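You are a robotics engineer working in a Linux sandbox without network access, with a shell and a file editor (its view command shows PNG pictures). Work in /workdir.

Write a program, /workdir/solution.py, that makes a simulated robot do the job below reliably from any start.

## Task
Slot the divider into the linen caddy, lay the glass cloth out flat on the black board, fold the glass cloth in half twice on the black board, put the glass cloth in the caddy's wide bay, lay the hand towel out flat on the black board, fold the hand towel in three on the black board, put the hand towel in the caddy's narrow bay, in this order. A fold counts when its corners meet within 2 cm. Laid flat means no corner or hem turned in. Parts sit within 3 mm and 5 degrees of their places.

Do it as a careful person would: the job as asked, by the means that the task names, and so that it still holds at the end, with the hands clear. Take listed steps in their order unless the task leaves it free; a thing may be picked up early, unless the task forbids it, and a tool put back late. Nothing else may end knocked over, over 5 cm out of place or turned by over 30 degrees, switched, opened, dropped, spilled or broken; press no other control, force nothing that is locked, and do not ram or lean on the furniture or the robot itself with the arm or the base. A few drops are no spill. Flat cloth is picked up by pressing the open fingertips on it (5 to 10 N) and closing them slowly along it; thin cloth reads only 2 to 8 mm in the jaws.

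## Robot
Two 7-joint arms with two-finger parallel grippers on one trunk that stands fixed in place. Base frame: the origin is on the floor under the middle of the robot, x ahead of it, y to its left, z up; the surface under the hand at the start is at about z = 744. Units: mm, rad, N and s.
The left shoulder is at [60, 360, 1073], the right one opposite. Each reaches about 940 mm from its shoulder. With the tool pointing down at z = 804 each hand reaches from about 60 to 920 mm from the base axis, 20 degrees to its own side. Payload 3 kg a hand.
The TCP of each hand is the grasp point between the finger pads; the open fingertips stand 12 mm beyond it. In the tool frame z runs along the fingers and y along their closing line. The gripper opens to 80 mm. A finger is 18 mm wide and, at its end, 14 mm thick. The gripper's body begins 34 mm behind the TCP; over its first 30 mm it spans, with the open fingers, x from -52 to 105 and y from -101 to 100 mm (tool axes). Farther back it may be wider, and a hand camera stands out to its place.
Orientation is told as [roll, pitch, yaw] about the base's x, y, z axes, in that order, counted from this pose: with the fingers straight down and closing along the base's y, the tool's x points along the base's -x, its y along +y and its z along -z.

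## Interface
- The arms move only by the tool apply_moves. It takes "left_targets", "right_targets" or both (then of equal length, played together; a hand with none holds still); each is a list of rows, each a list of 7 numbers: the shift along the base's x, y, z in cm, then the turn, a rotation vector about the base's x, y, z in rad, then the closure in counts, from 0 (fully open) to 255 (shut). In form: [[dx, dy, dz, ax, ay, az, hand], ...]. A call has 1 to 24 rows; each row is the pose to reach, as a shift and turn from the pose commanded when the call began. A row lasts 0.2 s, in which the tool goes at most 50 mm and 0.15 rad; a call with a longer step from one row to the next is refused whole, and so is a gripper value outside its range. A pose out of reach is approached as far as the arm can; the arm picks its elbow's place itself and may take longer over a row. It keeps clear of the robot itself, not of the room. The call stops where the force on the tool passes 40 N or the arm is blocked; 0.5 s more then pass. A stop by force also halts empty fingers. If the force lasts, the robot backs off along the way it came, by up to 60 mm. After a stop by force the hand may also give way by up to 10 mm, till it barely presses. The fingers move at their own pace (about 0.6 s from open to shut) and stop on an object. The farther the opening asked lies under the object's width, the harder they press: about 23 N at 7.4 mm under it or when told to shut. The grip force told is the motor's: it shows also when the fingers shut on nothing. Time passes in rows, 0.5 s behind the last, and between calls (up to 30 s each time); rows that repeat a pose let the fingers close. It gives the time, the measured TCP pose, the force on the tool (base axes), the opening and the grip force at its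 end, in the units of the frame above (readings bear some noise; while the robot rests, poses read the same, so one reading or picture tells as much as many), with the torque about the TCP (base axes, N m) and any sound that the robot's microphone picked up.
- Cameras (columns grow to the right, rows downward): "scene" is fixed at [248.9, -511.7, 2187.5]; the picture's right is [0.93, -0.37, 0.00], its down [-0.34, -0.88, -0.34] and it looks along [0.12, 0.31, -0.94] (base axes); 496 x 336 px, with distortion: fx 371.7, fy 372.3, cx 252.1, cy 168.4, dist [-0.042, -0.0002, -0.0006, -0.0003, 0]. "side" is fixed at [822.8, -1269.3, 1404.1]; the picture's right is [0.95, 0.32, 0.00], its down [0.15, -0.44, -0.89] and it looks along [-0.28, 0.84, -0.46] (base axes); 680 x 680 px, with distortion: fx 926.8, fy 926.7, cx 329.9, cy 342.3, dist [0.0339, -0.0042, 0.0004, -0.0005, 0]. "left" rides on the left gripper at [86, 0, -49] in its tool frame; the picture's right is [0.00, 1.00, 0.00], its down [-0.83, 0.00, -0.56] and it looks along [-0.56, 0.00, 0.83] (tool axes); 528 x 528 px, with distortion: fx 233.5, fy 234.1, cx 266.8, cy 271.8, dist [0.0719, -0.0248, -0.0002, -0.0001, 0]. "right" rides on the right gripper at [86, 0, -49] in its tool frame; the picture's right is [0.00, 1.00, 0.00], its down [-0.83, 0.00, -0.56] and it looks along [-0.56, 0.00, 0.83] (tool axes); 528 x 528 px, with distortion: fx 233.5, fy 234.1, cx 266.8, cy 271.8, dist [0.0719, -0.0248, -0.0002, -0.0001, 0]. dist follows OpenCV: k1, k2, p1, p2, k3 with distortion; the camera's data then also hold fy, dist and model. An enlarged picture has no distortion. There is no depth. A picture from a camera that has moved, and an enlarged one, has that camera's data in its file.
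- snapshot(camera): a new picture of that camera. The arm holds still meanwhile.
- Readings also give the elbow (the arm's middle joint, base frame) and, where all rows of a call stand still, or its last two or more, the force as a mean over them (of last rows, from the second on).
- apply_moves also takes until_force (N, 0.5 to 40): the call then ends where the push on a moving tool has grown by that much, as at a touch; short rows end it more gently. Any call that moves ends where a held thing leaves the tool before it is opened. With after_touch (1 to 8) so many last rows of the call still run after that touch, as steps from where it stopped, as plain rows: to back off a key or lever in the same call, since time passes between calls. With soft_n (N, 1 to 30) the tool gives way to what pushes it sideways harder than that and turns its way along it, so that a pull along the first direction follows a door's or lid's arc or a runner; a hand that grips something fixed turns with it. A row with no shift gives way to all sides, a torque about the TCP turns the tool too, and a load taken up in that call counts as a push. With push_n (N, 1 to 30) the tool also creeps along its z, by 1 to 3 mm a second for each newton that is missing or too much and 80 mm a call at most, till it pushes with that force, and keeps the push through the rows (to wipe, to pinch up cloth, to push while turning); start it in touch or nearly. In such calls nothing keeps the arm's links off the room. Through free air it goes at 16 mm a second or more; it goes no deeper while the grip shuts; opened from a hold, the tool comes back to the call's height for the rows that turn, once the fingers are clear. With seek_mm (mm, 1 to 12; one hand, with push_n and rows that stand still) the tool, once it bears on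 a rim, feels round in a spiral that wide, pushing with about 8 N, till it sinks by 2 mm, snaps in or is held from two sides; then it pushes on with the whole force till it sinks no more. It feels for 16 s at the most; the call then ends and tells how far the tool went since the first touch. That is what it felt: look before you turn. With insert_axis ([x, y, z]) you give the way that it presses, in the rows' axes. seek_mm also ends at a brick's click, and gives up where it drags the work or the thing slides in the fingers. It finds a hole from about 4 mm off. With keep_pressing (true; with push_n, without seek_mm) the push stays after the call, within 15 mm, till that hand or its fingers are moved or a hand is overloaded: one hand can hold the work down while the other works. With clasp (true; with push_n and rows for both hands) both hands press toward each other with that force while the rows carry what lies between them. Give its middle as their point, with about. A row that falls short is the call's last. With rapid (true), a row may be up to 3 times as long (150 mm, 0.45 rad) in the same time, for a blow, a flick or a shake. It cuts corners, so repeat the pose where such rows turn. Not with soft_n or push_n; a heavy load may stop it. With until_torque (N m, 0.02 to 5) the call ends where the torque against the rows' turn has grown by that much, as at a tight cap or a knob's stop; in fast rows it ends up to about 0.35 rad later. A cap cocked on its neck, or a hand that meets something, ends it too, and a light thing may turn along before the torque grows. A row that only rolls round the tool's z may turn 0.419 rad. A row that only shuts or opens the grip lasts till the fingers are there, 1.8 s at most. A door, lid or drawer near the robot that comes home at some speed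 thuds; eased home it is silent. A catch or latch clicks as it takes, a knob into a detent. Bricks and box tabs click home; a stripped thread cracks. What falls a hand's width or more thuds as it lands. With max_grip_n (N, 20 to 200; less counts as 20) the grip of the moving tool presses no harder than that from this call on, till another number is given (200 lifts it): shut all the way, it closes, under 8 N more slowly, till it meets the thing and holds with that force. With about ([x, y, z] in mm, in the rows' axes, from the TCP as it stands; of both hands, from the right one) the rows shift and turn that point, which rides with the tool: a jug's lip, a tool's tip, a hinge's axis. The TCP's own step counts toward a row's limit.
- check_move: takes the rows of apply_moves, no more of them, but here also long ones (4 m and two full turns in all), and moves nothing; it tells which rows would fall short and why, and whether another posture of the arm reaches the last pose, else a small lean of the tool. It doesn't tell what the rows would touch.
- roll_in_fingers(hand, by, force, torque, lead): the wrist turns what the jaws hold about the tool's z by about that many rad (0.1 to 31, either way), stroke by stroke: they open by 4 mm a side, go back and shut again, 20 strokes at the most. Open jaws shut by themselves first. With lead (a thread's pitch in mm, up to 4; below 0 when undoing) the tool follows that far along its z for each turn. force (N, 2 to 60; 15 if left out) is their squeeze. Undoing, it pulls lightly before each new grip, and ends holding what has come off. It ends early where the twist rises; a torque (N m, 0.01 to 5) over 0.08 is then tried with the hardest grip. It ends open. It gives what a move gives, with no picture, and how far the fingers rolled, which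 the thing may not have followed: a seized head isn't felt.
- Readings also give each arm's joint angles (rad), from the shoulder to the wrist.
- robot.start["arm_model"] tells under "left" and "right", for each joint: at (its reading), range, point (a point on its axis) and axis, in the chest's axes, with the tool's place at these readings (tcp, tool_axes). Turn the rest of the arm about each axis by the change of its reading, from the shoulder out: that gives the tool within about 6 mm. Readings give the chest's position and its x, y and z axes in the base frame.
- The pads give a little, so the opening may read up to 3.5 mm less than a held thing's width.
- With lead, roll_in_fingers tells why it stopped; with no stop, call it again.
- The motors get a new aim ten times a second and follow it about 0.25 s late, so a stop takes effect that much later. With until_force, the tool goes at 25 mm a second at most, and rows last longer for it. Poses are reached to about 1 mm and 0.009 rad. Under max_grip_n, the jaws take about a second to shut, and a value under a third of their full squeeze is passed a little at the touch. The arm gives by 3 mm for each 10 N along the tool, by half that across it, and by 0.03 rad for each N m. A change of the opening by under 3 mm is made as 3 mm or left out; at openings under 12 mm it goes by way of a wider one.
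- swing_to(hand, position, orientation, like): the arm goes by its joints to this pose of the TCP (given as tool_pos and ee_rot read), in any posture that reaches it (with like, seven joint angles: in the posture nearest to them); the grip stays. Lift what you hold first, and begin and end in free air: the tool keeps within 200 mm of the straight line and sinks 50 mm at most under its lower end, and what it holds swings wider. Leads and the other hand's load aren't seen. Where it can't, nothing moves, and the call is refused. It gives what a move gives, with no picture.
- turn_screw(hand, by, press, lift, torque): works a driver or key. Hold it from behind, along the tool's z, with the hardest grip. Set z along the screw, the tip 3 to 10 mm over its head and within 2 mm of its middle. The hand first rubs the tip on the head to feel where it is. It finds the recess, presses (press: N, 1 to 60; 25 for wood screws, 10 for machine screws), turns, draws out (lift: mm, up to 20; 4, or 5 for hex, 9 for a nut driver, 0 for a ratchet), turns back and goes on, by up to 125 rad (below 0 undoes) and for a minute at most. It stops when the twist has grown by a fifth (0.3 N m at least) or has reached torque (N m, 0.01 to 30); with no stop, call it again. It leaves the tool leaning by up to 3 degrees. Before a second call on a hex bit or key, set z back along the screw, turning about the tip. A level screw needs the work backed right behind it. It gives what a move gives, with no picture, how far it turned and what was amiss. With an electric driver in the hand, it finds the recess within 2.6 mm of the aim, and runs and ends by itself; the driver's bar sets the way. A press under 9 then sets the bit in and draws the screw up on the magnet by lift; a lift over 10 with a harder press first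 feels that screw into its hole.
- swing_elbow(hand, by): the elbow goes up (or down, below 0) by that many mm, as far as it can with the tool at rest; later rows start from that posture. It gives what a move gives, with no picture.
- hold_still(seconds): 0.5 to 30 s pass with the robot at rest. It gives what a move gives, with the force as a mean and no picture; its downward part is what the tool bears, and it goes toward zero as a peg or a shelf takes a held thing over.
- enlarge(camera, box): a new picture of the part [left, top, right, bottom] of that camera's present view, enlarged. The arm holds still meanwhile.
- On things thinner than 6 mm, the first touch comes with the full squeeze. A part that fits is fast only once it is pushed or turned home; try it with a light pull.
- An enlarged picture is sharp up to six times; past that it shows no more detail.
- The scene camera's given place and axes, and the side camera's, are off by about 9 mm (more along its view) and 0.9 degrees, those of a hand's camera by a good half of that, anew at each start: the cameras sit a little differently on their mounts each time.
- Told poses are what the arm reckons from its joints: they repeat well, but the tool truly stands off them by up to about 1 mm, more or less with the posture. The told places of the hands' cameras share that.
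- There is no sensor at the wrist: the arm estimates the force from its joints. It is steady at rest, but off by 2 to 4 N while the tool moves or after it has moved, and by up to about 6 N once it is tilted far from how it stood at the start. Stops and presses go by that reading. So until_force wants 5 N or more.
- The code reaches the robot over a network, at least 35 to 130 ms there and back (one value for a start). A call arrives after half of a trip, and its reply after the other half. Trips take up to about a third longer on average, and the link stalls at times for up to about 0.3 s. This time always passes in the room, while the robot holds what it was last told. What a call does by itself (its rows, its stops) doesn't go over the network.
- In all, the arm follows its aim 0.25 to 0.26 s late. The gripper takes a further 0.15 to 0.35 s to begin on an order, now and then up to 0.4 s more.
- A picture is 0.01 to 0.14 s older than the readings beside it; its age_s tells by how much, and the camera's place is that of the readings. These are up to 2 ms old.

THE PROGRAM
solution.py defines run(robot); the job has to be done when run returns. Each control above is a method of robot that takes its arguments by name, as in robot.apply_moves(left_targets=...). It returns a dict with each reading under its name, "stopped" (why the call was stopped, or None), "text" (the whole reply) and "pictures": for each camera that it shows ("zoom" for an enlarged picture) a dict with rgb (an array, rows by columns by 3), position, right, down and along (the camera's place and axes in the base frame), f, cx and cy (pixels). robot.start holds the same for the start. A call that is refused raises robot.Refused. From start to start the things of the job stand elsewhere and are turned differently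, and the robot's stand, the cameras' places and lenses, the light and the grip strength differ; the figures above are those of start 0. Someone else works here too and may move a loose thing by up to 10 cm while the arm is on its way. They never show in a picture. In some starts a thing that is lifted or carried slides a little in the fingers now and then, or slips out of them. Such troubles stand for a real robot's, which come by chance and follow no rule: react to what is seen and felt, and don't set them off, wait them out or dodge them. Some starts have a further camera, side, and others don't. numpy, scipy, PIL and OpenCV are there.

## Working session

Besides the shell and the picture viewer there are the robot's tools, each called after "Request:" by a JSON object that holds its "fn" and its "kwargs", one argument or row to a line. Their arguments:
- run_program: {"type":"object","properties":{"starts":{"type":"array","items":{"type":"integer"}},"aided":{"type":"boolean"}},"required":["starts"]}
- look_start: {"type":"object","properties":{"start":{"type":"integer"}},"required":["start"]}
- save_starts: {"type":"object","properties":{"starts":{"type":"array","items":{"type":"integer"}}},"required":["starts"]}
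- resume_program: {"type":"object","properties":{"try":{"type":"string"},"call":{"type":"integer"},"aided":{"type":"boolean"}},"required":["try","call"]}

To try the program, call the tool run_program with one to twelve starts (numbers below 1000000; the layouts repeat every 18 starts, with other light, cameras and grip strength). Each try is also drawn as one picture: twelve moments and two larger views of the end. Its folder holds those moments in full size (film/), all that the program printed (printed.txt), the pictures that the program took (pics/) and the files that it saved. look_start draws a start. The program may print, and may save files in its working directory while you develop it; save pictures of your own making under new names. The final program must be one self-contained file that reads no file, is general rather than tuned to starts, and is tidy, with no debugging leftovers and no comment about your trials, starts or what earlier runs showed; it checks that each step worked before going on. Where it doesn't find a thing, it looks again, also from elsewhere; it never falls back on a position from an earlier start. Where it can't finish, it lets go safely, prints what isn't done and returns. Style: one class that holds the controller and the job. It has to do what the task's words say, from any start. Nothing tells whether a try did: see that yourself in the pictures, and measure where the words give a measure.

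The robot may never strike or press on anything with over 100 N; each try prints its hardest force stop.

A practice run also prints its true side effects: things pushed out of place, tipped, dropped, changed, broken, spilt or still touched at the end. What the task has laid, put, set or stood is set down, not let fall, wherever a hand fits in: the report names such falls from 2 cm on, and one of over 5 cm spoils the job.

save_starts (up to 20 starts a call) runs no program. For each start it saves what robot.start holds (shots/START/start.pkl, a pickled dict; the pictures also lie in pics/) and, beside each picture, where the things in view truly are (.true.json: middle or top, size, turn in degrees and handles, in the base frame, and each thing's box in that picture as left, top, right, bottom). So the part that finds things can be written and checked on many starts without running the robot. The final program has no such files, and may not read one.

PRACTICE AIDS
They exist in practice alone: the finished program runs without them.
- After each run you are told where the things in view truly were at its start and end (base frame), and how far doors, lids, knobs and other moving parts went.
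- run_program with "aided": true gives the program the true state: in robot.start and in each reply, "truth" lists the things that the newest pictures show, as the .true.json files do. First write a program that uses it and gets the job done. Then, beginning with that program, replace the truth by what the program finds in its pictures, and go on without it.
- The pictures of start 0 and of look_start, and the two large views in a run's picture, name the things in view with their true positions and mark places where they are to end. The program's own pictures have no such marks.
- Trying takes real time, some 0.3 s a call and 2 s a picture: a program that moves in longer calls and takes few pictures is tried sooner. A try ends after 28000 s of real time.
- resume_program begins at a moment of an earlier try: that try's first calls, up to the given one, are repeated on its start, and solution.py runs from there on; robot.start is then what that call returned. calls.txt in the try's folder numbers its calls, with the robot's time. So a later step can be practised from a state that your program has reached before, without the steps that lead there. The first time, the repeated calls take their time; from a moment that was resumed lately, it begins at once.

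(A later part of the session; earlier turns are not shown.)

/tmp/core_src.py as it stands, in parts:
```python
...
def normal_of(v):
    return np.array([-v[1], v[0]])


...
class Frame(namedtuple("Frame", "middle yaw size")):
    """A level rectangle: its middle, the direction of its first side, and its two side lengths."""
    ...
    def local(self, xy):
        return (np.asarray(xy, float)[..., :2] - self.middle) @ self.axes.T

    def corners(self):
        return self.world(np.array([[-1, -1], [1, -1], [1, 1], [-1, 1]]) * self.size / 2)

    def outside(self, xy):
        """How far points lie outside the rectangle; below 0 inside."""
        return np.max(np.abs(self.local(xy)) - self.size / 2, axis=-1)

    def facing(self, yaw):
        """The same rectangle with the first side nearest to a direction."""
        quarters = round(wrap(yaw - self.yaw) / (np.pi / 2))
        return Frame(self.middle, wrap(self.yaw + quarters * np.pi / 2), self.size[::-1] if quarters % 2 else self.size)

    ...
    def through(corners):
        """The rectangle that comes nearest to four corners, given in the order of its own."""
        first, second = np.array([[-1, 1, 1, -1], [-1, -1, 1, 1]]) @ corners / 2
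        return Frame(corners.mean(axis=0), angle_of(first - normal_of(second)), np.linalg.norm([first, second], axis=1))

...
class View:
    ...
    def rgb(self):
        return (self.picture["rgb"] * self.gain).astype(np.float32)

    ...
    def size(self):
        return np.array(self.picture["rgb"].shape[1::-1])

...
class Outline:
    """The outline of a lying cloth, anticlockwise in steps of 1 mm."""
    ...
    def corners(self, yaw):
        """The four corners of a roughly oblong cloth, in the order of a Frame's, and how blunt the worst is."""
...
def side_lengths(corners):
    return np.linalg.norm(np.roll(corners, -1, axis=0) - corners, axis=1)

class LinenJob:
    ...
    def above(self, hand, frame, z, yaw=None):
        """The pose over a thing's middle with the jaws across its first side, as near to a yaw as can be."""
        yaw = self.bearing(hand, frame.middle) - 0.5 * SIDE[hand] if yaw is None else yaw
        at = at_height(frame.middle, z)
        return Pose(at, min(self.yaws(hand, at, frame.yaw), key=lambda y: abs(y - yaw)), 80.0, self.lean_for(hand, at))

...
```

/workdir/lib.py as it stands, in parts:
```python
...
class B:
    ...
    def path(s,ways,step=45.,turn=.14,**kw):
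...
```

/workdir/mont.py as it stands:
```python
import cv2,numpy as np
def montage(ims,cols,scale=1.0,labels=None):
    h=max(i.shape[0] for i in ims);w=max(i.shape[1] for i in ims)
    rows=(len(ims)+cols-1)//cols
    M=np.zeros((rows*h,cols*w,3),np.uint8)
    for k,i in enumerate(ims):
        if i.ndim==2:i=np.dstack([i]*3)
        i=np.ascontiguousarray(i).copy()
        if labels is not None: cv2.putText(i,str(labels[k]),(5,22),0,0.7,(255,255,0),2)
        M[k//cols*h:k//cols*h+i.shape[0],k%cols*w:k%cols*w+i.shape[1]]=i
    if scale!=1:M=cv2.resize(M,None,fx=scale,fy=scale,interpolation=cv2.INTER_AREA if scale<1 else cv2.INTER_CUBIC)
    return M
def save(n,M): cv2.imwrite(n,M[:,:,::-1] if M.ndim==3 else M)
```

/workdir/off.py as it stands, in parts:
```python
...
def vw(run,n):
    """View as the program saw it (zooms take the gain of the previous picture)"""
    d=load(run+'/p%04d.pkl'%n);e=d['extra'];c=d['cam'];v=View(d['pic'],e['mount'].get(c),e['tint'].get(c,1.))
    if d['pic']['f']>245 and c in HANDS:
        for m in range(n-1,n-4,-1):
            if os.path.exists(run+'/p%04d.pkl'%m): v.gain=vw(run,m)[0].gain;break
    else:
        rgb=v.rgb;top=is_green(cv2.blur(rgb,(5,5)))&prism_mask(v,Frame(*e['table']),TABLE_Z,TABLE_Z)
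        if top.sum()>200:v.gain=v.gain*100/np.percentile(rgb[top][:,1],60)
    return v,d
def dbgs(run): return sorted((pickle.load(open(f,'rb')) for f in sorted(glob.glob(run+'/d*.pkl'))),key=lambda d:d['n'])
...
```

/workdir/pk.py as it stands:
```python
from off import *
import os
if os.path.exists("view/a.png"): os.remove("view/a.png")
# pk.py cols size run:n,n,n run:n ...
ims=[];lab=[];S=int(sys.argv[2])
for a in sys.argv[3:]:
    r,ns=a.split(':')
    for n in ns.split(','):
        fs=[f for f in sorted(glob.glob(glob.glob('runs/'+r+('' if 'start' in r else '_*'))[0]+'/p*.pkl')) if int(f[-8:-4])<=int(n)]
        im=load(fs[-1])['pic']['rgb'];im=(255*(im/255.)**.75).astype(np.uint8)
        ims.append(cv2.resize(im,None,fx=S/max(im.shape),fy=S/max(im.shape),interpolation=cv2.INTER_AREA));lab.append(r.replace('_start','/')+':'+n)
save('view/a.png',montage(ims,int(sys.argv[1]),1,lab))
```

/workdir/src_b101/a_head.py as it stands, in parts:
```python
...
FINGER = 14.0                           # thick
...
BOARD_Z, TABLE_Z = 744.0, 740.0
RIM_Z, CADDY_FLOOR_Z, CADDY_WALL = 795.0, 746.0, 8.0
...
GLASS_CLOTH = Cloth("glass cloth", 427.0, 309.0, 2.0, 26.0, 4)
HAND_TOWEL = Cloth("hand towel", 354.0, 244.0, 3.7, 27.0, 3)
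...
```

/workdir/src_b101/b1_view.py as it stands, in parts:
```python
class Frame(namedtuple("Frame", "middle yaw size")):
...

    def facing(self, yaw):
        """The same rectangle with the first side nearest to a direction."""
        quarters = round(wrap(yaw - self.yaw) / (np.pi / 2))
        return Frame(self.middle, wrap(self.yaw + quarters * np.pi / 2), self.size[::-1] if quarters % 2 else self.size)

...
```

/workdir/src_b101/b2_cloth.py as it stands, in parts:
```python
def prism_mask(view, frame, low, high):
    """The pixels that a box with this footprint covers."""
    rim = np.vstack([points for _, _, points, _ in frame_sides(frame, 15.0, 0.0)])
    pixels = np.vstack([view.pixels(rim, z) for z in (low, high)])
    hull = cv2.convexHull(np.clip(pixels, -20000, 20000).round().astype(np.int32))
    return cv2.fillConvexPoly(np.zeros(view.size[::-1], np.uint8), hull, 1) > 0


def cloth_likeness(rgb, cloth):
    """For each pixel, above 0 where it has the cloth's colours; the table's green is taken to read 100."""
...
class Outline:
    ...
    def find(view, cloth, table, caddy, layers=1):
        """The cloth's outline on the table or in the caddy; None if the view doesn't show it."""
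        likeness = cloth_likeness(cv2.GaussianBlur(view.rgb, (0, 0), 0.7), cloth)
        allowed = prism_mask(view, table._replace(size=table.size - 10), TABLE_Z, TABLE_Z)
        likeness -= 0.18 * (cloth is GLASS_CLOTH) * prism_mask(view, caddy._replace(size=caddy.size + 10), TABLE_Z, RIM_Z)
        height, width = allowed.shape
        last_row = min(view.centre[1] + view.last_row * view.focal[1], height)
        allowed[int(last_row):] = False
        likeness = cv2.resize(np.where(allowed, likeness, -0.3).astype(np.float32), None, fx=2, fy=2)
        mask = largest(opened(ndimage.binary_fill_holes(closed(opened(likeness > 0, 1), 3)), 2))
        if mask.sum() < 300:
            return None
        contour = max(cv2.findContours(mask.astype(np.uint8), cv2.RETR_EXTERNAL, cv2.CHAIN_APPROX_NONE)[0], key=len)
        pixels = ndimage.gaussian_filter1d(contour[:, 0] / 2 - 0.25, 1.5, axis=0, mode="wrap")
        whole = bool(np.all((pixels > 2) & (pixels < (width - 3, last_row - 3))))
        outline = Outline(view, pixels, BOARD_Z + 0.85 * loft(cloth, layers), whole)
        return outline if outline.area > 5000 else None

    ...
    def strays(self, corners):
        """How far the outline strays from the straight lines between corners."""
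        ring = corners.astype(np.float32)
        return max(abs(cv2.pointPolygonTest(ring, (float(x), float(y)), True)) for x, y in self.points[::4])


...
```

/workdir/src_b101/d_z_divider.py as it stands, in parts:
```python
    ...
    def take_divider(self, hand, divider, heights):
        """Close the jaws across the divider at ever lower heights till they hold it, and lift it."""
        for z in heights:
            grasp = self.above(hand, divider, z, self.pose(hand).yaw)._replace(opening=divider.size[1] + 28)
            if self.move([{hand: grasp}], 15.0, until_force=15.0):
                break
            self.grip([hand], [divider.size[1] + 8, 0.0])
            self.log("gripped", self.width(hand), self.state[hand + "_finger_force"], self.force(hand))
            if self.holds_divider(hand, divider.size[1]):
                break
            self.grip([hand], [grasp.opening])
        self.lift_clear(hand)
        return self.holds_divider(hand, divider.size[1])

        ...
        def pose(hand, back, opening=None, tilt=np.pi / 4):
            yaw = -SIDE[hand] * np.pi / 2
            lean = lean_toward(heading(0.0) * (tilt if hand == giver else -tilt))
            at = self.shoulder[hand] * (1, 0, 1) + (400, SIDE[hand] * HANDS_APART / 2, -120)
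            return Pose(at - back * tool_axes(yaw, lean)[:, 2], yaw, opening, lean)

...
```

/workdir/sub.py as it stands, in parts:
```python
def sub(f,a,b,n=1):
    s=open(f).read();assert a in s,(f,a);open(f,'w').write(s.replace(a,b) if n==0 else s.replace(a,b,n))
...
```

View /workdir/view/a.png

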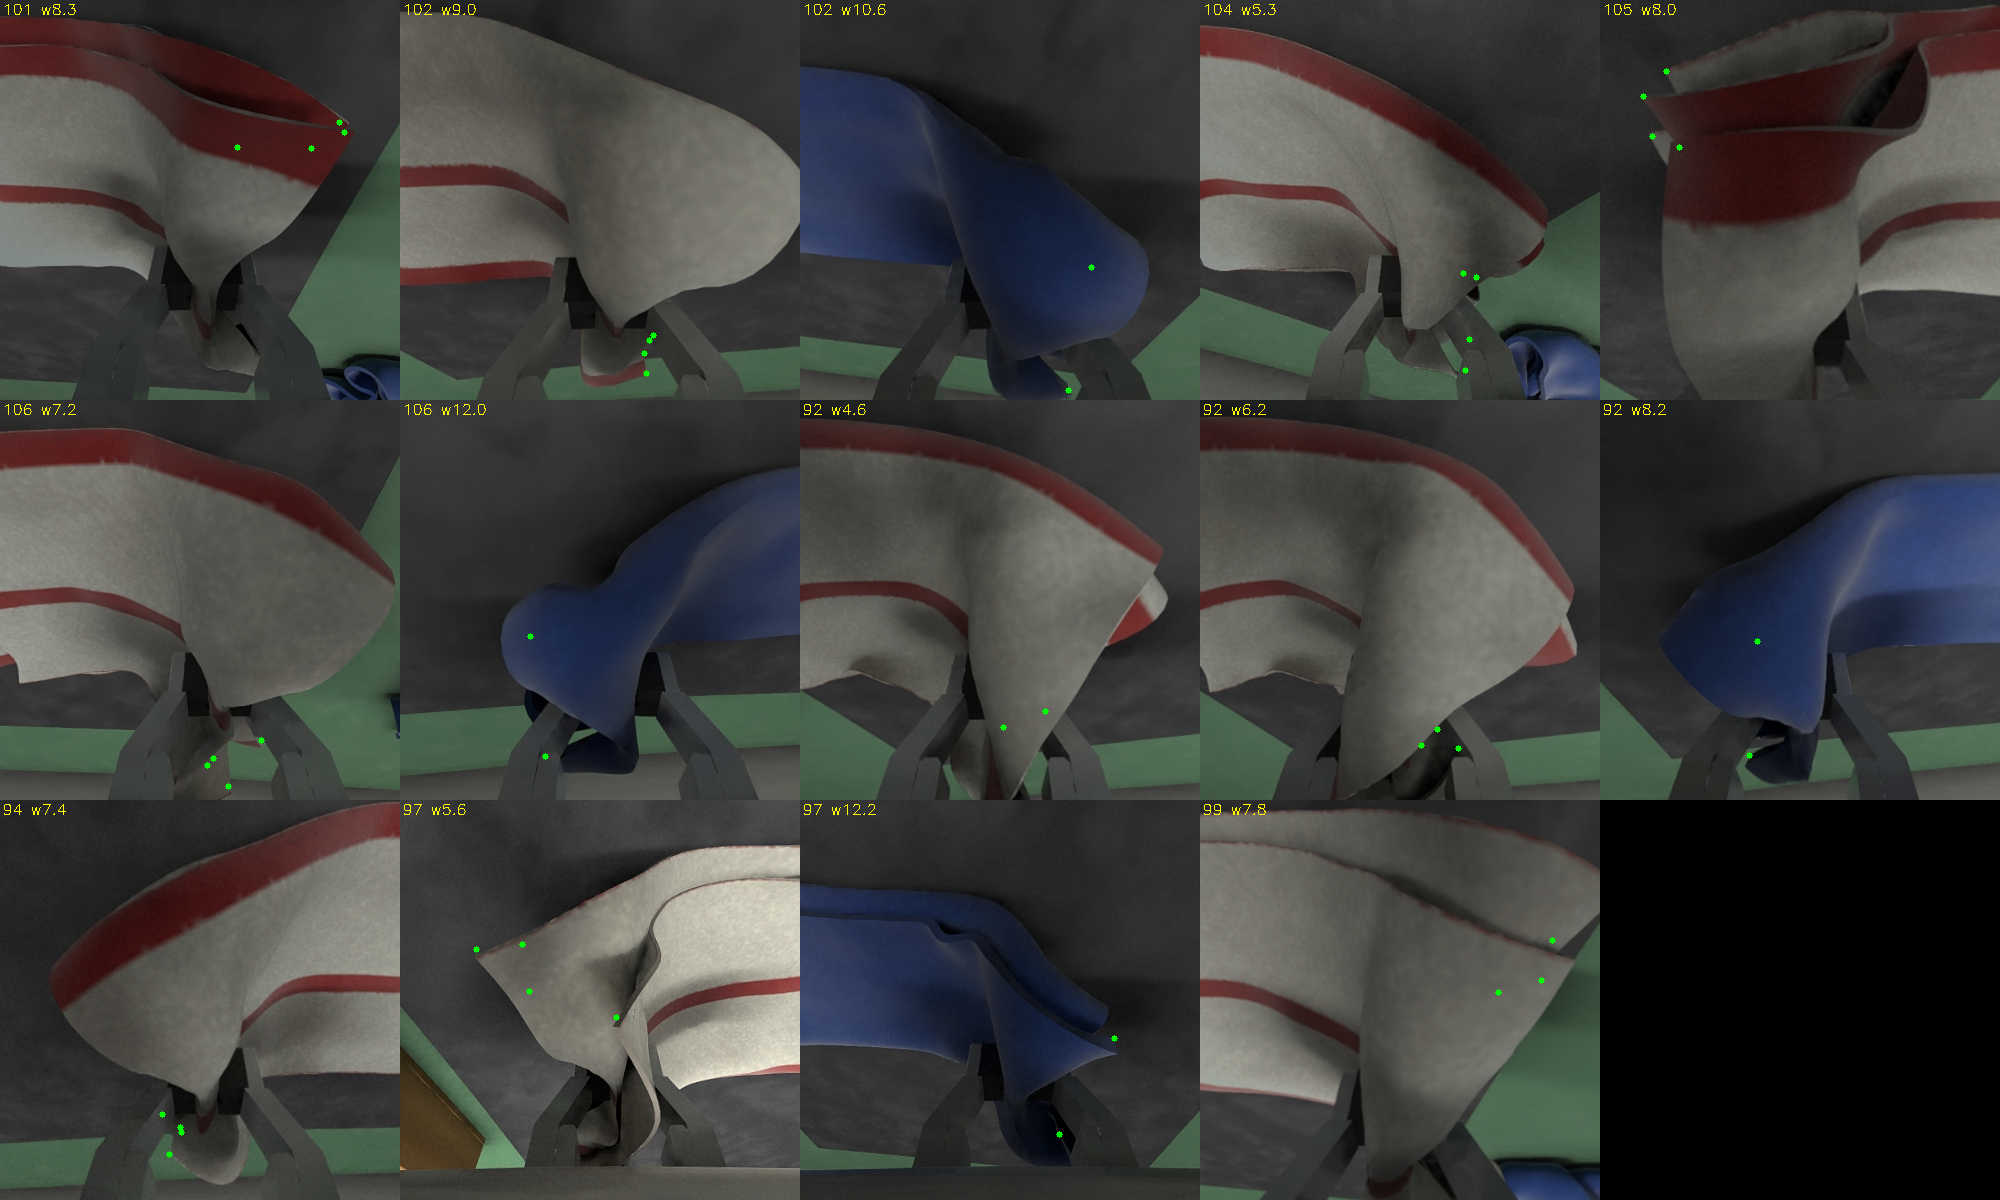

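```bash
cd /workdir && cat > f6.py <<'E'
from off import *
np.set_printoptions(precision=0,suppress=True,linewidth=220)
for run in sorted(glob.glob('runs/'+sys.argv[1])):
    D=dbgs(run)
    for i,d in enumerate(D):
        if d['tag']!='fold down' or d['truth']['name'][0]!='g':continue
        me=[e for e in D if e['tag']=='measured' and d['n']<e['n']<d['n']+22]
        if not me or me[0]['layers']!=2:continue
        looks=[e for e in D if e['tag']=='look' and e['n']<d['n']];pre=looks[-1];up=[e for e in D if e['tag']=='fold up' and e['n']<d['n']][-1];taut=[e for e in D if e['tag']=='taut' and e['n']<d['n']][-1]
        o=Outline.__new__(Outline);o.points=pre['outline'];K,_=o.corners(0.);C=np.array(pre['truth']['own_corners']);U=np.array(up['truth']['own_corners']);M=np.array(me[0]['truth']['own_corners']);T=np.array(taut['truth']['own_corners'])
        F=Frame.through(K);F=F.facing(F.yaw+np.pi/2*np.argmax(F.size));way=d['way'];P=me[0]['outline'];out=[]
        for j in np.argsort(U[:,2]):
            k=K[np.argmin(np.linalg.norm(K-C[j,:2],axis=1))];s=np.abs(F.local(k))-np.abs(F.local(C[j]))
            other=min((m for m in range(4) if m!=j),key=lambda m:abs(np.linalg.norm(C[m]-C[j])-427))
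            q=P-M[j,:2];side=q@normal_of(way);q=q[np.abs(np.abs(side)-22)<6]
            out.append('%s%s in %3d %3d z%2d side %d > %d'%('T' if U[j,2]>850 else 'L','h' if T[j,2]>950 else ' ',*s,C[j,2]-744,np.linalg.norm(C[other]-C[j]),-(q@way).min()))
        print(run[-3:],'%2d'%len(looks),' | '.join(out))
E
python3 f6.py '099*'; python3 f6.py '101*'
```

```text
t72  7 L  in  -4   5 z 1 side 435 > 210 | L  in   2   3 z12 side 418 > 210 | Th in  17  -3 z 8 side 418 > 207 | Th in   8  10 z 2 side 435 > 216
t73  9 L  in  10   3 z11 side 420 > 195 | L  in   6   2 z 1 side 418 > 200 | Th in   0  15 z 1 side 418 > 219 | Th in   0   3 z 9 side 420 > 218
t75 15 L  in  12   0 z17 side 424 > 208 | L  in   5   2 z 7 side 429 > 211 | Th in  -1   0 z 1 side 424 > 217 | Th in   0   4 z 7 side 429 > 215
t75 23 L  in   8   0 z10 side 419 > 194 | L  in   4   5 z 8 side 426 > 215 | Th in   2   0 z 1 side 419 > 195 | Th in   6   3 z16 side 426 > 218
t76 14 L  in   4   3 z 1 side 424 > 202 | L  in   2   1 z 1 side 420 > 204 | Th in   2   2 z16 side 420 > 224 | Th in   2   4 z19 side 424 > 221
t78  8 L  in   3   1 z11 side 433 > 209 | L  in   1   0 z 1 side 430 > 202 | Th in   0   1 z14 side 433 > 219 | Th in  -3   6 z 5 side 430 > 220
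t80 11 L  in   2   2 z10 side 428 > 200 | L  in   0   0 z 1 side 423 > 201 | Th in   0  -6 z 1 side 423 > 211 | Th in   2   5 z 8 side 428 > 225
t82  5 L  in   3   1 z19 side 427 > 159 | L  in   0   2 z 6 side 435 > 214 | Th in   1   1 z 5 side 435 > 218 | Th in   1   0 z 1 side 427 > 226
t86 10 Lh in   0   4 z 1 side 433 > 210 | Lh in   2  -1 z 1 side 424 > 206 | T  in   0   0 z 3 side 433 > 213 | T  in   0   1 z17 side 424 > 214
t87  6 L  in   2   2 z 9 side 433 > 205 | L  in   0  -3 z 1 side 432 > 201 | Th in   0  -4 z 5 side 432 > 217 | Th in   1   7 z 9 side 433 > 225
t88  8 L  in  15   4 z16 side 384 > 203 | L  in   3   4 z 2 side 434 > 214 | Th in   0   0 z 2 side 434 > 216 | Th in  14   3 z 1 side 384 > 208
t89  7 L  in   3   2 z 3 side 429 > 213 | L  in  14   1 z15 side 402 > 189 | Th in   4   2 z 9 side 429 > 213 | Th in   2  -2 z 9 side 402 > 217
100  6 L  in   1   0 z 1 side 427 > 161 | L  in   4   3 z 8 side 429 > 199 | Th in   1   2 z 6 side 429 > 216 | Th in   0  13 z24 side 427 > 178
101 21 L  in   1   2 z12 side 424 > 215 | L  in  11  11 z 5 side 419 > 196 | Th in  12   1 z 1 side 424 > 217 | Th in  -2   3 z 1 side 419 > 217
102  8 L  in   2   0 z 6 side 422 > 214 | L  in   0  -1 z 4 side 431 > 217 | Th in   9   5 z18 side 422 > 219 | Th in   0  -5 z 6 side 431 > 218
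104 11 Lh in   4   1 z10 side 428 > 205 | Lh in   7  -6 z 1 side 418 > 206 | T  in   2   6 z 1 side 418 > 217 | T  in   0   0 z 1 side 428 > 218
105 19 Lh in  -2   4 z 1 side 417 > 209 | Lh in   2  -4 z 5 side 428 > 199 | T  in  -1   1 z 1 side 428 > 218 | T  in   0   3 z13 side 417 > 219
106  9 L  in   1   0 z 2 side 432 > 213 | L  in   0   3 z 4 side 430 > 215 | Th in   4  -2 z 7 side 430 > 223 | Th in   0   0 z 6 side 432 > 216
t92 10 Lh in   1   0 z10 side 426 > 203 | Lh in   0   0 z 1 side 413 > 202 | T  in   4   0 z 1 side 413 > 217 | T  in   0   0 z 1 side 426 > 212
t94 11 L  in   3   3 z 1 side 426 > 214 | L  in  -1  -1 z 1 side 434 > 211 | Th in   8   8 z19 side 426 > 213 | Th in   2   0 z 9 side 434 > 215
t97  5 L  in   0   0 z 1 side 421 > 203 | L  in   3  -1 z 4 side 434 > 213 | Th in   0   0 z 4 side 421 > 205 | Th in  -1  -1 z 1 side 434 > 220
t99 12 Lh in   3   4 z 5 side 423 > 217 | Lh in   4   8 z 1 side 427 > 214 | T  in   0   0 z 6 side 427 > 218 | T  in   2   7 z11 side 423 > 215
```

```bash
cd /workdir && cat > f7.py <<'E'
from off import *
np.set_printoptions(precision=0,suppress=True,linewidth=220)
rows=[]
for run in sorted(sum((glob.glob('runs/'+a) for a in sys.argv[1].split(',')),[])):
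    D=dbgs(run)
    for i,d in enumerate(D):
        if d['tag']!='measured' or 'corners' not in d:continue
        fresh=D[i-1]['tag'] in('smoothed','landed')
        if not(fresh or len(sys.argv)>2):continue
        C=np.array(d['truth']['own_corners'])[:,:2];K=np.array(d['corners']);nm=d['truth']['name'][0];L=d['layers']
        M=np.linalg.norm(C[:,None]-C,axis=2)
        if nm=='g': e=M.max() if L==4 else np.sort(M,axis=1)[:,1].max()
        elif L==3: e=np.linalg.norm(C[:,None]-K,axis=2).min(1).max()
        else:
            F=Frame.through(K);x=np.sort(F.local(C)[:,0]+F.size[0]/2);e=np.abs(x[:2]-110).max()
        rows.append((nm,L,round(e),run[5:8]+'/'+run[14:],d['n'],'f' if fresh else ' ',side_lengths(K),'b%.0f s%.0f'%(d['blunt'],d['strays']),'skew %.0f'%(np.linalg.norm(K[0]-K[2])-np.linalg.norm(K[1]-K[3]))))
for r in sorted(rows,key=lambda r:r[:3]):print(*r)
E
python3 f7.py '099*,101*'
```

```text
g 2 6 101/94 253 f [216. 315. 216. 318.] b3 s3 skew 3
g 2 8 101/102 198 f [216. 312. 220. 323.] b5 s5 skew 2
g 2 8 101/99 252 f [217. 313. 221. 324.] b2 s5 skew 3
g 2 9 099/72 167 f [219. 317. 223. 325.] b6 s5 skew 0
g 2 9 099/75 301 f [218. 308. 216. 324.] b3 s7 skew 6
g 2 9 099/88 195 f [202. 314. 219. 321.] b4 s7 skew -0
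g 2 11 099/75 500 f [199. 312. 222. 325.] b5 s6 skew 1
g 2 11 101/97 142 f [201. 311. 216. 324.] b6 s6 skew 4
g 2 13 101/104 275 f [219. 311. 220. 327.] b7 s9 skew -8
g 2 14 099/86 180 f [215. 307. 215. 321.] b1 s10 skew 1
g 2 15 101/92 219 f [210. 307. 219. 323.] b6 s6 skew 3
g 2 17 101/106 212 f [214. 314. 217. 320.] b4 s5 skew -5
g 2 19 099/78 194 f [219. 313. 217. 326.] b4 s4 skew -2
g 2 22 099/76 451 f [221. 308. 223. 328.] b3 s6 skew -1
g 2 22 101/105 527 f [219. 305. 218. 328.] b2 s11 skew 6
g 2 23 099/73 200 f [216. 310. 219. 328.] b5 s7 skew 5
g 2 23 099/87 156 f [214. 302. 224. 325.] b2 s8 skew -1
g 2 25 101/101 407 f [220. 312. 221. 325.] b9 s10 skew 1
g 2 27 099/80 237 f [223. 301. 212. 324.] b2 s11 skew -2
g 2 28 101/100 185 f [216. 291. 180. 294.] b4 s17 skew -7
g 2 31 099/89 168 f [219. 303. 216. 326.] b11 s18 skew -18
g 2 69 099/82 183 f [230. 306. 218. 321.] b6 s12 skew 11
g 4 8 101/102 260 f [152. 220. 153. 212.] b4 s5 skew -1
g 4 9 099/72 206 f [153. 226. 156. 214.] b4 s7 skew -10
g 4 9 101/94 329 f [159. 211. 152. 220.] b4 s3 skew -2
g 4 17 099/86 216 f [157. 212. 150. 221.] b2 s3 skew -4
g 4 17 101/106 256 f [157. 219. 153. 220.] b6 s6 skew 1
g 4 20 101/105 575 f [154. 219. 157. 217.] b5 s3 skew 1
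g 4 22 101/99 298 f [167. 205. 152. 222.] b3 s6 skew -1
g 4 24 101/97 186 f [165. 223. 160. 211.] b8 s7 skew 1
g 4 25 101/101 449 f [157. 216. 154. 217.] b7 s6 skew -9
g 4 25 101/92 294 f [166. 223. 155. 208.] b8 s6 skew -3
g 4 28 099/78 248 f [160. 217. 151. 223.] b7 s19 skew -4
g 4 28 099/89 205 f [160. 219. 151. 222.] b8 s6 skew 5
g 4 43 101/104 384 f [155. 217. 152. 212.] b7 s11 skew -3
g 4 44 099/73 236 f [151. 228. 158. 223.] b4 s5 skew 5
g 4 77 099/80 292 f [162. 225. 137. 222.] b5 s16 skew -8
g 4 137 101/100 240 f [103. 216. 135. 209.] b3 s63 skew 19
g 4 234 099/75 355 f [150. 219. 148. 215.] b7 s48 skew 11
h 2 6 101/102 410 f [240. 247. 233. 249.] b3 s3 skew -4
h 2 6 101/97 315 f [235. 248. 233. 248.] b4 s3 skew 8
h 2 8 101/106 414 f [231. 249. 231. 255.] b2 s3 skew 1
h 2 9 099/78 361 f [229. 249. 225. 261.] b3 s5 skew 2
h 2 12 099/86 338 f [221. 245. 222. 251.] b4 s5 skew 6
h 2 12 101/92 431 f [232. 247. 229. 250.] b4 s5 skew 8
h 2 14 099/89 330 f [225. 246. 226. 251.] b3 s3 skew -5
h 2 24 099/73 322 f [224. 245. 219. 256.] b3 s7 skew -13
h 2 24 099/86 495 f [222. 249. 227. 251.] b2 s7 skew -13
h 2 26 099/72 289 f [228. 250. 224. 259.] b2 s8 skew -11
h 3 12 101/106 445 f [118. 251. 119. 257.] b6 s4 skew -4
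h 3 19 101/97 347 f [119. 253. 120. 255.] b8 s7 skew 2
h 3 21 101/102 442 f [119. 249. 120. 255.] b3 s4 skew 2
h 3 27 101/92 462 f [112. 250. 121. 262.] b7 s5 skew 8
h 3 32 099/78 389 f [117. 252. 114. 271.] b9 s11 skew -1
h 3 34 099/89 356 f [113. 250. 115. 268.] b8 s8 skew 0
h 3 40 099/73 348 f [102. 252. 111. 271.] b7 s5 skew -9
h 3 42 099/86 528 f [108. 251. 109. 266.] b7 s5 skew -5
h 3 43 099/72 315 f [126. 255. 114. 270.] b9 s6 skew -11
h 3 57 099/86 375 f [120. 243. 118. 283.] b8 s7 skew 34
```

```bash
cd /workdir && cat > /tmp/p.py <<'E'
from sub import *
# divider
sub('src/d_z_divider.py','''        for z in heights:
            grasp = self.above(hand, divider, z, self.pose(hand).yaw)._replace(opening=divider.size[1] + 28)
''','''        room = abs(self.caddy.outside(divider.middle)) - divider.size[1] / 2 - FINGER - 8
        for z in heights:
            grasp = self.above(hand, divider, z, self.pose(hand).yaw)._replace(opening=divider.size[1] + np.clip(2 * room, 8, 28))
''')
# caddy segmentation
sub('src/b2_cloth.py','''        likeness = cloth_likeness(cv2.GaussianBlur(view.rgb, (0, 0), 0.7), cloth)
        allowed = prism_mask(view, table._replace(size=table.size - 10), TABLE_Z, TABLE_Z)
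        likeness -= 0.18 * (cloth is GLASS_CLOTH) * prism_mask(view, caddy._replace(size=caddy.size + 10), TABLE_Z, RIM_Z)
''','''        rgb = cv2.GaussianBlur(view.rgb, (0, 0), 0.7)
        likeness = cloth_likeness(rgb, cloth)
        if cloth is GLASS_CLOTH:
            shaded = np.minimum(rgb[..., 1] / 100 - 0.5, 3 * (0.18 - np.ptp(rgb, axis=-1) / (rgb.max(axis=-1) + 1)))
            likeness = np.where(prism_mask(view, caddy.grown(-24), RIM_Z, RIM_Z), np.maximum(likeness, shaded),
                                likeness - 0.18 * prism_mask(view, caddy.grown(10), TABLE_Z, RIM_Z))
        allowed = prism_mask(view, table.grown(-10), TABLE_Z, TABLE_Z)
''')
sub('src/a_head.py','''    def facing(self, yaw):''','''    def grown(self, by):
        return self._replace(size=self.size + by)

    def facing(self, yaw):''')
E
python3 /tmp/p.py; cat > f8.py <<'E'
from off import *
np.set_printoptions(precision=0,suppress=True,linewidth=220)
rows=[];tiles=[]
for run in sorted(sum((glob.glob('runs/'+a) for a in sys.argv[1].split(',')),[])):
    for d in dbgs(run):
        if d['tag']=='stowed' and os.path.exists(run+'/p%04d.pkl'%d['n']):
            v,p=vw(run,d['n']);e=p['extra'];g=d['truth']['name'][0]=='g';cl=GLASS_CLOTH if g else HAND_TOWEL
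            o=Outline.find(v,cl,Frame(*e['table']),Frame(*e['caddy']),cl.layers);K,b=o.corners(e['caddy'][1]+np.pi/2);C=np.array(d['truth']['own_corners'])[:,:2]
            err=np.linalg.norm(C[:,None]-C,axis=2).max() if g else np.linalg.norm(C[:,None]-K,axis=2).min(1).max()
            rows.append((cl.name[0],round(err),run[5:],side_lengths(K),'area %.2f b%.0f s%.0f'%(o.area*cl.layers/cl.long/cl.short,b,o.strays(K))))
for r in sorted(rows,key=lambda r:r[:3]):print(*r)
E
python3 f8.py '099*,101*'; python3 f7.py '101*' all | grep -v ' f '; grep -h 'DBG carry {.z' runs/101*/log.txt | cut -c1-90 | sed -n '1~2p'
```

```text
g 2 3 101/102 224   [215. 312. 218. 314.] b2 s3 skew 5
g 2 7 101/94 263   [216. 319. 215. 317.] b4 s3 skew 3
g 2 7 101/94 281   [216. 313. 202. 297.] b4 s11 skew 12
g 2 8 101/99 262   [217. 309. 220. 323.] b3 s5 skew 5
g 2 9 101/102 209   [214. 313. 219. 317.] b5 s3 skew 2
g 2 10 101/97 152   [202. 314. 218. 320.] b7 s6 skew 4
g 2 13 101/104 287   [218. 309. 219. 323.] b7 s8 skew -7
g 2 14 101/92 229   [210. 312. 218. 320.] b7 s7 skew 3
g 2 14 101/94 296   [219. 307. 206. 295.] b2 s13 skew 24
g 2 17 101/106 222   [212. 314. 216. 318.] b4 s5 skew -4
g 2 18 101/100 208   [204. 293. 192. 272.] b3 s17 skew -2
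g 2 18 101/104 305   [219. 314. 220. 314.] b7 s8 skew -15
g 2 19 101/92 259   [209. 305. 211. 312.] b6 s8 skew 7
g 2 21 101/105 540   [218. 307. 216. 322.] b2 s9 skew 2
g 2 22 101/92 244   [211. 314. 217. 313.] b6 s6 skew 17
g 2 25 101/101 415   [219. 310. 221. 325.] b8 s8 skew 2
g 2 28 101/100 193   [215. 294. 178. 274.] b4 s26 skew 16
g 2 29 101/104 323   [220. 285. 219. 307.] b7 s26 skew 5
g 2 52 101/104 342   [193. 313. 217. 299.] b7 s31 skew -1
g 2 52 101/104 350   [195. 313. 218. 299.] b7 s30 skew -1
g 4 27 101/92 312   [154. 221. 154. 212.] b7 s8 skew 1
[462 829|2493] DBG carry {'z': np.float64(757.4), 'f': array([ 2.6, -1.3,  4.5])} [[449, -
[274 470|1435] DBG carry {'z': np.float64(756.8), 'f': array([ 0. , -0.6,  4.3])} [[563, -
[455 769|2346] DBG carry {'z': np.float64(762.1), 'f': array([0.1, 0.3, 4.2])} [[380, -302
[397 684|1935] DBG carry {'z': np.float64(761.3), 'f': array([-0.9, -1.5,  4.4])} [[307, -
[588 860|2544] DBG carry {'z': np.float64(753.4), 'f': array([0.3, 0.3, 1.9])} [[426, -681
[269 476|1524] DBG carry {'z': np.float64(756.2), 'f': array([0.5, 0.2, 3.8])} [[346, -724
[458 811|2545] DBG carry {'z': np.float64(759.8), 'f': array([3.8, 0.1, 2.5])} [[539, -563
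[304 482|1384] DBG carry {'z': np.float64(747.5), 'f': array([-0.1, -1.5,  4.2])} [[624, 2
[325 517|1530] DBG carry {'z': np.float64(756.0), 'f': array([ 2.1, -2.1,  3.4])} [[523, -
[475 764|2275] DBG carry {'z': np.float64(764.4), 'f': array([ 1.3, -1.9,  4.5])} [[531, -
[342 579|1684] DBG carry {'z': np.float64(758.0), 'f': array([ 1.1, -0.4,  4.5])} [[329, -
[199 330|1020] DBG carry {'z': np.float64(760.2), 'f': array([-0.9, -1. ,  3.7])} [[427, -
[360 589|1769] DBG carry {'z': np.float64(761.1), 'f': array([-0.5, -1.5,  4.6])} [[655, -
[311 540|1664] DBG carry {'z': np.float64(749.8), 'f': array([-2.7, -1.2,  4.5])} [[374, -Traceback (most recent call last):
  File "/tmp/p.py", line 21, in <module>
    sub('src/a_head.py','''    def facing(self, yaw):''','''    def grown(self, by):
    ~~~^^^^^^^^^^^^^^^^^^^^^^^^^^^^^^^^^^^^^^^^^^^^^^^^^^^^^^^^^^^^^^^^^^^^^^^^^^^^^
            return self._replace(size=self.size + by)
            ^^^^^^^^^^^^^^^^^^^^^^^^^^^^^^^^^^^^^^^^^
    
    
        def facing(self, yaw):''')
        ^^^^^^^^^^^^^^^^^^^^^^^^^^
  File "/workdir/sub.py", line 2, in sub
    s=open(f).read();assert a in s,(f,a);open(f,'w').write(s.replace(a,b) if n==0 else s.replace(a,b,n))
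                            ^^^^^^
AssertionError: ('src/a_head.py', '    def facing(self, yaw):')
Traceback (most recent call last):
  File "/workdir/f8.py", line 8, in <module>
    o=Outline.find(v,cl,Frame(*e['table']),Frame(*e['caddy']),cl.layers);K,b=o.corners(e['caddy'][1]+np.pi/2);C=np.array(d['truth']['own_corners'])[:,:2]
  File "/tmp/core_src.py", line 581, in find
    likeness = np.where(prism_mask(view, caddy.grown(-24), RIM_Z, RIM_Z), np.maximum(likeness, shaded),
                                         ^^^^^^^^^^^
AttributeError: 'Frame' object has no attribute 'grown'
```

```bash
cd /workdir && cat > /tmp/p.py <<'E'
from sub import *
sub('src/b1_view.py','''    def facing(self, yaw):''','''    def grown(self, by):
        return self._replace(size=self.size + by)

    def facing(self, yaw):''')
E
python3 /tmp/p.py; python3 f8.py '099*,101*'; for p in 101:462 102:274 102:455 104:397 105:588 106:269 106:458 92:325 92:475 94:342 97:199 97:360 99:311; do s=${p%:*}; n=${p#*:}; echo -n "$p "; for m in $((n-1)) $n $((n+2)); do grep -A19 "^# $m " runs/101_start$s/texts.txt | grep -E "right_(tool_pos|force|$([ $m = $n ] && echo 'ee_rot|ft_torque' || echo zz))" | sed 's/right_//;s/tool_pos: //' | tr '\n' ' '; echo -n '| '; done; echo; done
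```

```text
g 9 101_start102 [151. 225. 156. 210.] area 0.99 b8 s14
g 15 101_start104 [159. 218. 128. 225.] area 0.98 b8 s21
g 16 101_start94 [152. 223. 148. 209.] area 0.90 b22 s35
g 21 099_start86 [155. 222. 155. 214.] area 1.03 b5 s8
g 21 101_start106 [167. 189. 143. 217.] area 0.99 b6 s25
g 22 099_start78 [159. 225. 147. 216.] area 1.00 b6 s15
g 28 101_start101 [157. 219. 154. 213.] area 0.99 b7 s10
g 28 101_start97 [156. 209. 161. 222.] area 1.03 b7 s9
g 29 101_start99 [158. 232. 148. 199.] area 1.01 b6 s23
g 38 099_start89 [154. 214. 149. 223.] area 0.97 b10 s25
g 46 099_start72 [154. 230. 154. 207.] area 1.04 b7 s16
g 110 101_start92 [143. 229. 156. 204.] area 0.99 b8 s22
g 114 099_start73 [147. 217. 135. 236.] area 1.13 b5 s41
g 148 099_start80 [155. 252. 142. 213.] area 1.20 b4 s45
h 20 101_start102 [118. 254. 123. 258.] area 1.02 b7 s13
h 21 101_start106 [116. 248. 113. 250.] area 0.97 b10 s7
h 22 101_start97 [124. 251. 113. 254.] area 1.03 b9 s7
h 33 099_start73 [121. 230.  98. 247.] area 0.95 b8 s7
h 39 099_start78 [111. 233. 117. 241.] area 0.96 b9 s13
h 48 101_start92 [105. 260. 117. 265.] area 1.03 b9 s8
h 51 099_start89 [113. 244. 114. 257.] area 0.92 b12 s18
h 52 099_start86 [121. 244. 109. 240.] area 0.94 b10 s9
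h 59 099_start72 [126. 234. 112. 245.] area 1.03 b7 s17
101:462 [459.2, -783.9, 768.7] force: [2.2, -2.0, 6.2] | [458.6, -784.2, 769.4] ee_rot: [-0.005, 0.002, 1.562] force: [2.6, -1.3, 4.5] ft_torque: [-0.05, 0.29, -0.08] | [458.3, -784.8, 768.6] force: [1.5, -0.7, 1.0] | 
102:274 [552.0, -537.5, 768.2] force: [-0.4, -0.8, 6.8] | [551.5, -537.2, 768.8] ee_rot: [0.007, -0.002, -1.573] force: [0.0, -0.6, 4.3] ft_torque: [-0.03, 0.02, -0.13] | [551.9, -537.5, 768.4] force: [-0.8, 0.8, 0.8] | 
102:455 [405.3, -351.6, 772.4] force: [-2.9, 1.8, 11.4] | [404.8, -351.5, 774.1] ee_rot: [0.005, -0.004, 1.579] force: [0.1, 0.3, 4.2] ft_torque: [0.11, 0.02, -0.17] | [404.4, -351.2, 773.3] force: [-0.5, 2.2, 1.4] | 
104:397 [352.2, -889.5, 772.0] force: [-0.8, 0.6, 11.0] | [351.1, -888.9, 773.3] ee_rot: [0.009, 0.0, 1.583] force: [-0.9, -1.5, 4.4] ft_torque: [0.15, -0.04, -0.18] | [351.1, -888.5, 772.2] force: [-2.8, -2.2, -0.1] | 
105:588 [456.9, -733.7, 767.0] force: [-1.0, -0.2, -1.0] | [457.7, -733.8, 765.4] ee_rot: [-0.003, 0.0, -1.571] force: [0.3, 0.3, 1.9] ft_torque: [0.01, -0.09, 0.05] | [457.8, -734.3, 764.8] force: [0.3, 0.6, -1.1] | 
106:269 [360.2, -785.2, 768.3] force: [0.9, 2.0, 4.8] | [360.6, -785.3, 768.2] ee_rot: [0.002, 0.003, 1.571] force: [0.5, 0.2, 3.8] ft_torque: [-0.18, 0.41, 0.07] | [360.2, -785.5, 767.2] force: [1.2, -0.2, 0.1] | 
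106:458 [508.4, -600.1, 771.4] force: [3.7, 1.3, 4.7] | [508.1, -600.1, 771.8] ee_rot: [-0.003, 0.0, 1.573] force: [3.8, 0.1, 2.5] ft_torque: [-0.02, 0.43, -0.31] | [507.6, -599.4, 770.6] force: [2.3, 0.2, -1.2] | 
92:325 [507.6, -492.2, 768.6] force: [2.7, -0.8, 4.0] | [507.1, -492.6, 768.0] ee_rot: [0.0, -0.005, -1.637] force: [2.1, -2.1, 3.4] ft_torque: [-0.03, 0.08, -0.03] | [507.0, -492.5, 767.4] force: [-0.5, -1.2, 0.5] | 
92:475 [520.7, -306.9, 775.2] force: [2.6, 0.0, 10.1] | [519.4, -308.2, 776.4] ee_rot: [-0.006, 0.005, 1.501] force: [1.3, -1.9, 4.5] ft_torque: [0.05, 0.04, 0.04] | [520.0, -308.1, 775.6] force: [0.6, -0.4, 1.0] | 
94:342 [357.9, -735.4, 769.1] force: [0.8, -1.0, 6.8] | [357.5, -735.0, 770.0] ee_rot: [-0.004, -0.005, -1.573] force: [1.1, -0.4, 4.5] ft_torque: [-0.15, 0.06, -0.05] | [357.5, -735.1, 769.2] force: [0.8, 0.3, -0.3] | 
97:199 [462.3, -486.3, 770.8] force: [0.2, -0.5, 13.0] | [460.6, -486.5, 772.2] ee_rot: [-0.007, 0.0, -1.576] force: [-0.9, -1.0, 3.7] ft_torque: [0.18, 0.0, -0.03] | [460.9, -486.8, 771.3] force: [0.8, -0.5, -0.8] | 
97:360 [461.1, -299.9, 772.2] force: [-3.8, -1.5, 10.5] | [461.0, -299.8, 773.1] ee_rot: [0.003, -0.002, 1.574] force: [-0.5, -1.5, 4.6] ft_torque: [0.28, 0.21, -0.18] | [460.9, -299.4, 773.1] force: [-0.7, -1.1, 0.0] | 
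99:311 [411.8, -836.3, 766.5] force: [-0.3, -0.9, 1.4] | [411.8, -836.0, 761.8] ee_rot: [-0.005, 0.004, 1.569] force: [-2.7, -1.2, 4.5] ft_torque: [0.16, -0.25, 0.01] | [411.6, -835.5, 761.6] force: [-0.4, -1.1, 2.4] | 
```

```bash
cd /workdir && for s in 105 92 99 94; do echo == $s; grep -E 'DBG (carry|peeled)' runs/101_start$s/log.txt | head -8| sed -E 's/\{.*\}//' | cut -c1-140; done; for n in 584 585 587 590 591; do grep -A24 "^# $n " runs/101_start105/texts.txt | grep -E "right_tool_pos|T glass" | tr '\n' ' '; echo; done; ls runs/101_start105/*.pkl | tail -3; rm -f view/a.png; python3 pk.py 3 500 101_start105:586,$(ls runs/101_start105/p*.pkl | tail -1 | sed -E 's/.*p0*([0-9]+).pkl/\1/') 101_start92:323
```

```text
== 105
[583 846|2453] DBG peeled  [[419, -213, 806], [410, -218, 790], [422, -226, 792], [412, -219, 799]] 0.21
[586 854|2508] DBG carry  [[624, -675, 1005], [618, -667, 993], [611, -689, 995], [607, -680, 996]] 0.06
[588 860|2544] DBG carry  [[426, -681, 757], [425, -665, 751], [420, -681, 749], [419, -672, 751]] 0.23
[590 869|2589] DBG carry  [[416, -669, 751], [423, -659, 747], [413, -667, 747], [415, -657, 747]] 0.25
== 92
[302 479|1372] DBG peeled  [[610, -5, 796], [614, -10, 834], [614, 4, 848], [614, 18, 790]] 0.21
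[304 482|1384] DBG carry  [[624, 28, 753], [628, 31, 790], [626, 41, 805], [626, 45, 745]] 0.23
[306 486|1400] DBG carry  [[619, 28, 745], [630, 25, 754], [647, 31, 758], [627, 41, 745]] 0.26
[320 504|1454] DBG peeled  [[616, 4, 805], [607, 4, 844], [605, 25, 812], [617, 13, 799]] 0.19
[323 511|1495] DBG carry  [[322, -533, 1011], [298, -528, 1051], [336, -517, 1027], [327, -533, 1009]] 0.07
[325 517|1530] DBG carry  [[523, -542, 765], [486, -541, 796], [531, -525, 782], [528, -543, 766]] 0.2
[327 522|1547] DBG carry  [[537, -546, 753], [458, -504, 781], [553, -537, 781], [545, -550, 760]] 0.23
[470 751|2222] DBG peeled  [[592, -64, 819], [609, 144, 770], [515, 156, 755], [519, -49, 819]] 0.3
== 99
[306 527|1588] DBG peeled  [[388, -150, 798], [361, -154, 806], [376, -155, 801], [391, -161, 802]] 0.21
[309 534|1628] DBG carry  [[567, -885, 995], [567, -910, 999], [575, -893, 1006], [584, -888, 999]] 0.08
[311 540|1664] DBG carry  [[374, -887, 747], [380, -915, 754], [382, -890, 755], [383, -886, 750]] 0.24
[313 545|1685] DBG carry  [[397, -897, 747], [408, -921, 750], [397, -892, 747], [406, -893, 749]] 0.25
== 94
[337 565|1609] DBG peeled  [[644, -226, 792], [657, -216, 796], [657, -222, 806], [648, -216, 797]] 0.2
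[340 573|1651] DBG carry  [[526, -796, 999], [538, -807, 998], [534, -808, 1006], [539, -800, 1001]] 0.06
[342 579|1684] DBG carry  [[329, -793, 760], [341, -807, 762], [336, -805, 771], [340, -798, 763]] 0.21
[344 583|1701] DBG carry  [[312, -797, 747], [323, -809, 747], [316, -807, 753], [324, -800, 751]] 0.23
right_tool_pos: [497.0, -83.6, 1004.7] T glass cloth [[433.0, -94.0, 998.0], [426.0, -102.0, 988.0], [437.0, -108.0, 986.0], [428.0, -99.0, 991.0]] 
right_tool_pos: [650.0, -733.2, 1015.6] T glass cloth [[624.0, -674.0, 1006.0], [619.0, -666.0, 993.0], [612.0, -688.0, 995.0], [608.0, -678.0, 997.0]] 
right_tool_pos: [456.9, -733.7, 767.0] T glass cloth [[425.0, -681.0, 757.0], [425.0, -665.0, 753.0], [420.0, -681.0, 749.0], [419.0, -672.0, 751.0]] 
right_tool_pos: [457.8, -734.3, 764.8] T glass cloth [[416.0, -669.0, 751.0], [423.0, -659.0, 747.0], [413.0, -667.0, 747.0], [415.0, -657.0, 747.0]] 
right_tool_pos: [457.1, -734.1, 864.5] T glass cloth [[389.0, -701.0, 831.0], [425.0, -644.0, 747.0], [413.0, -650.0, 747.0], [417.0, -642.0, 749.0]] 
runs/101_start105/p0577.pkl
runs/101_start105/p0583.pkl
runs/101_start105/p0586.pkl
```

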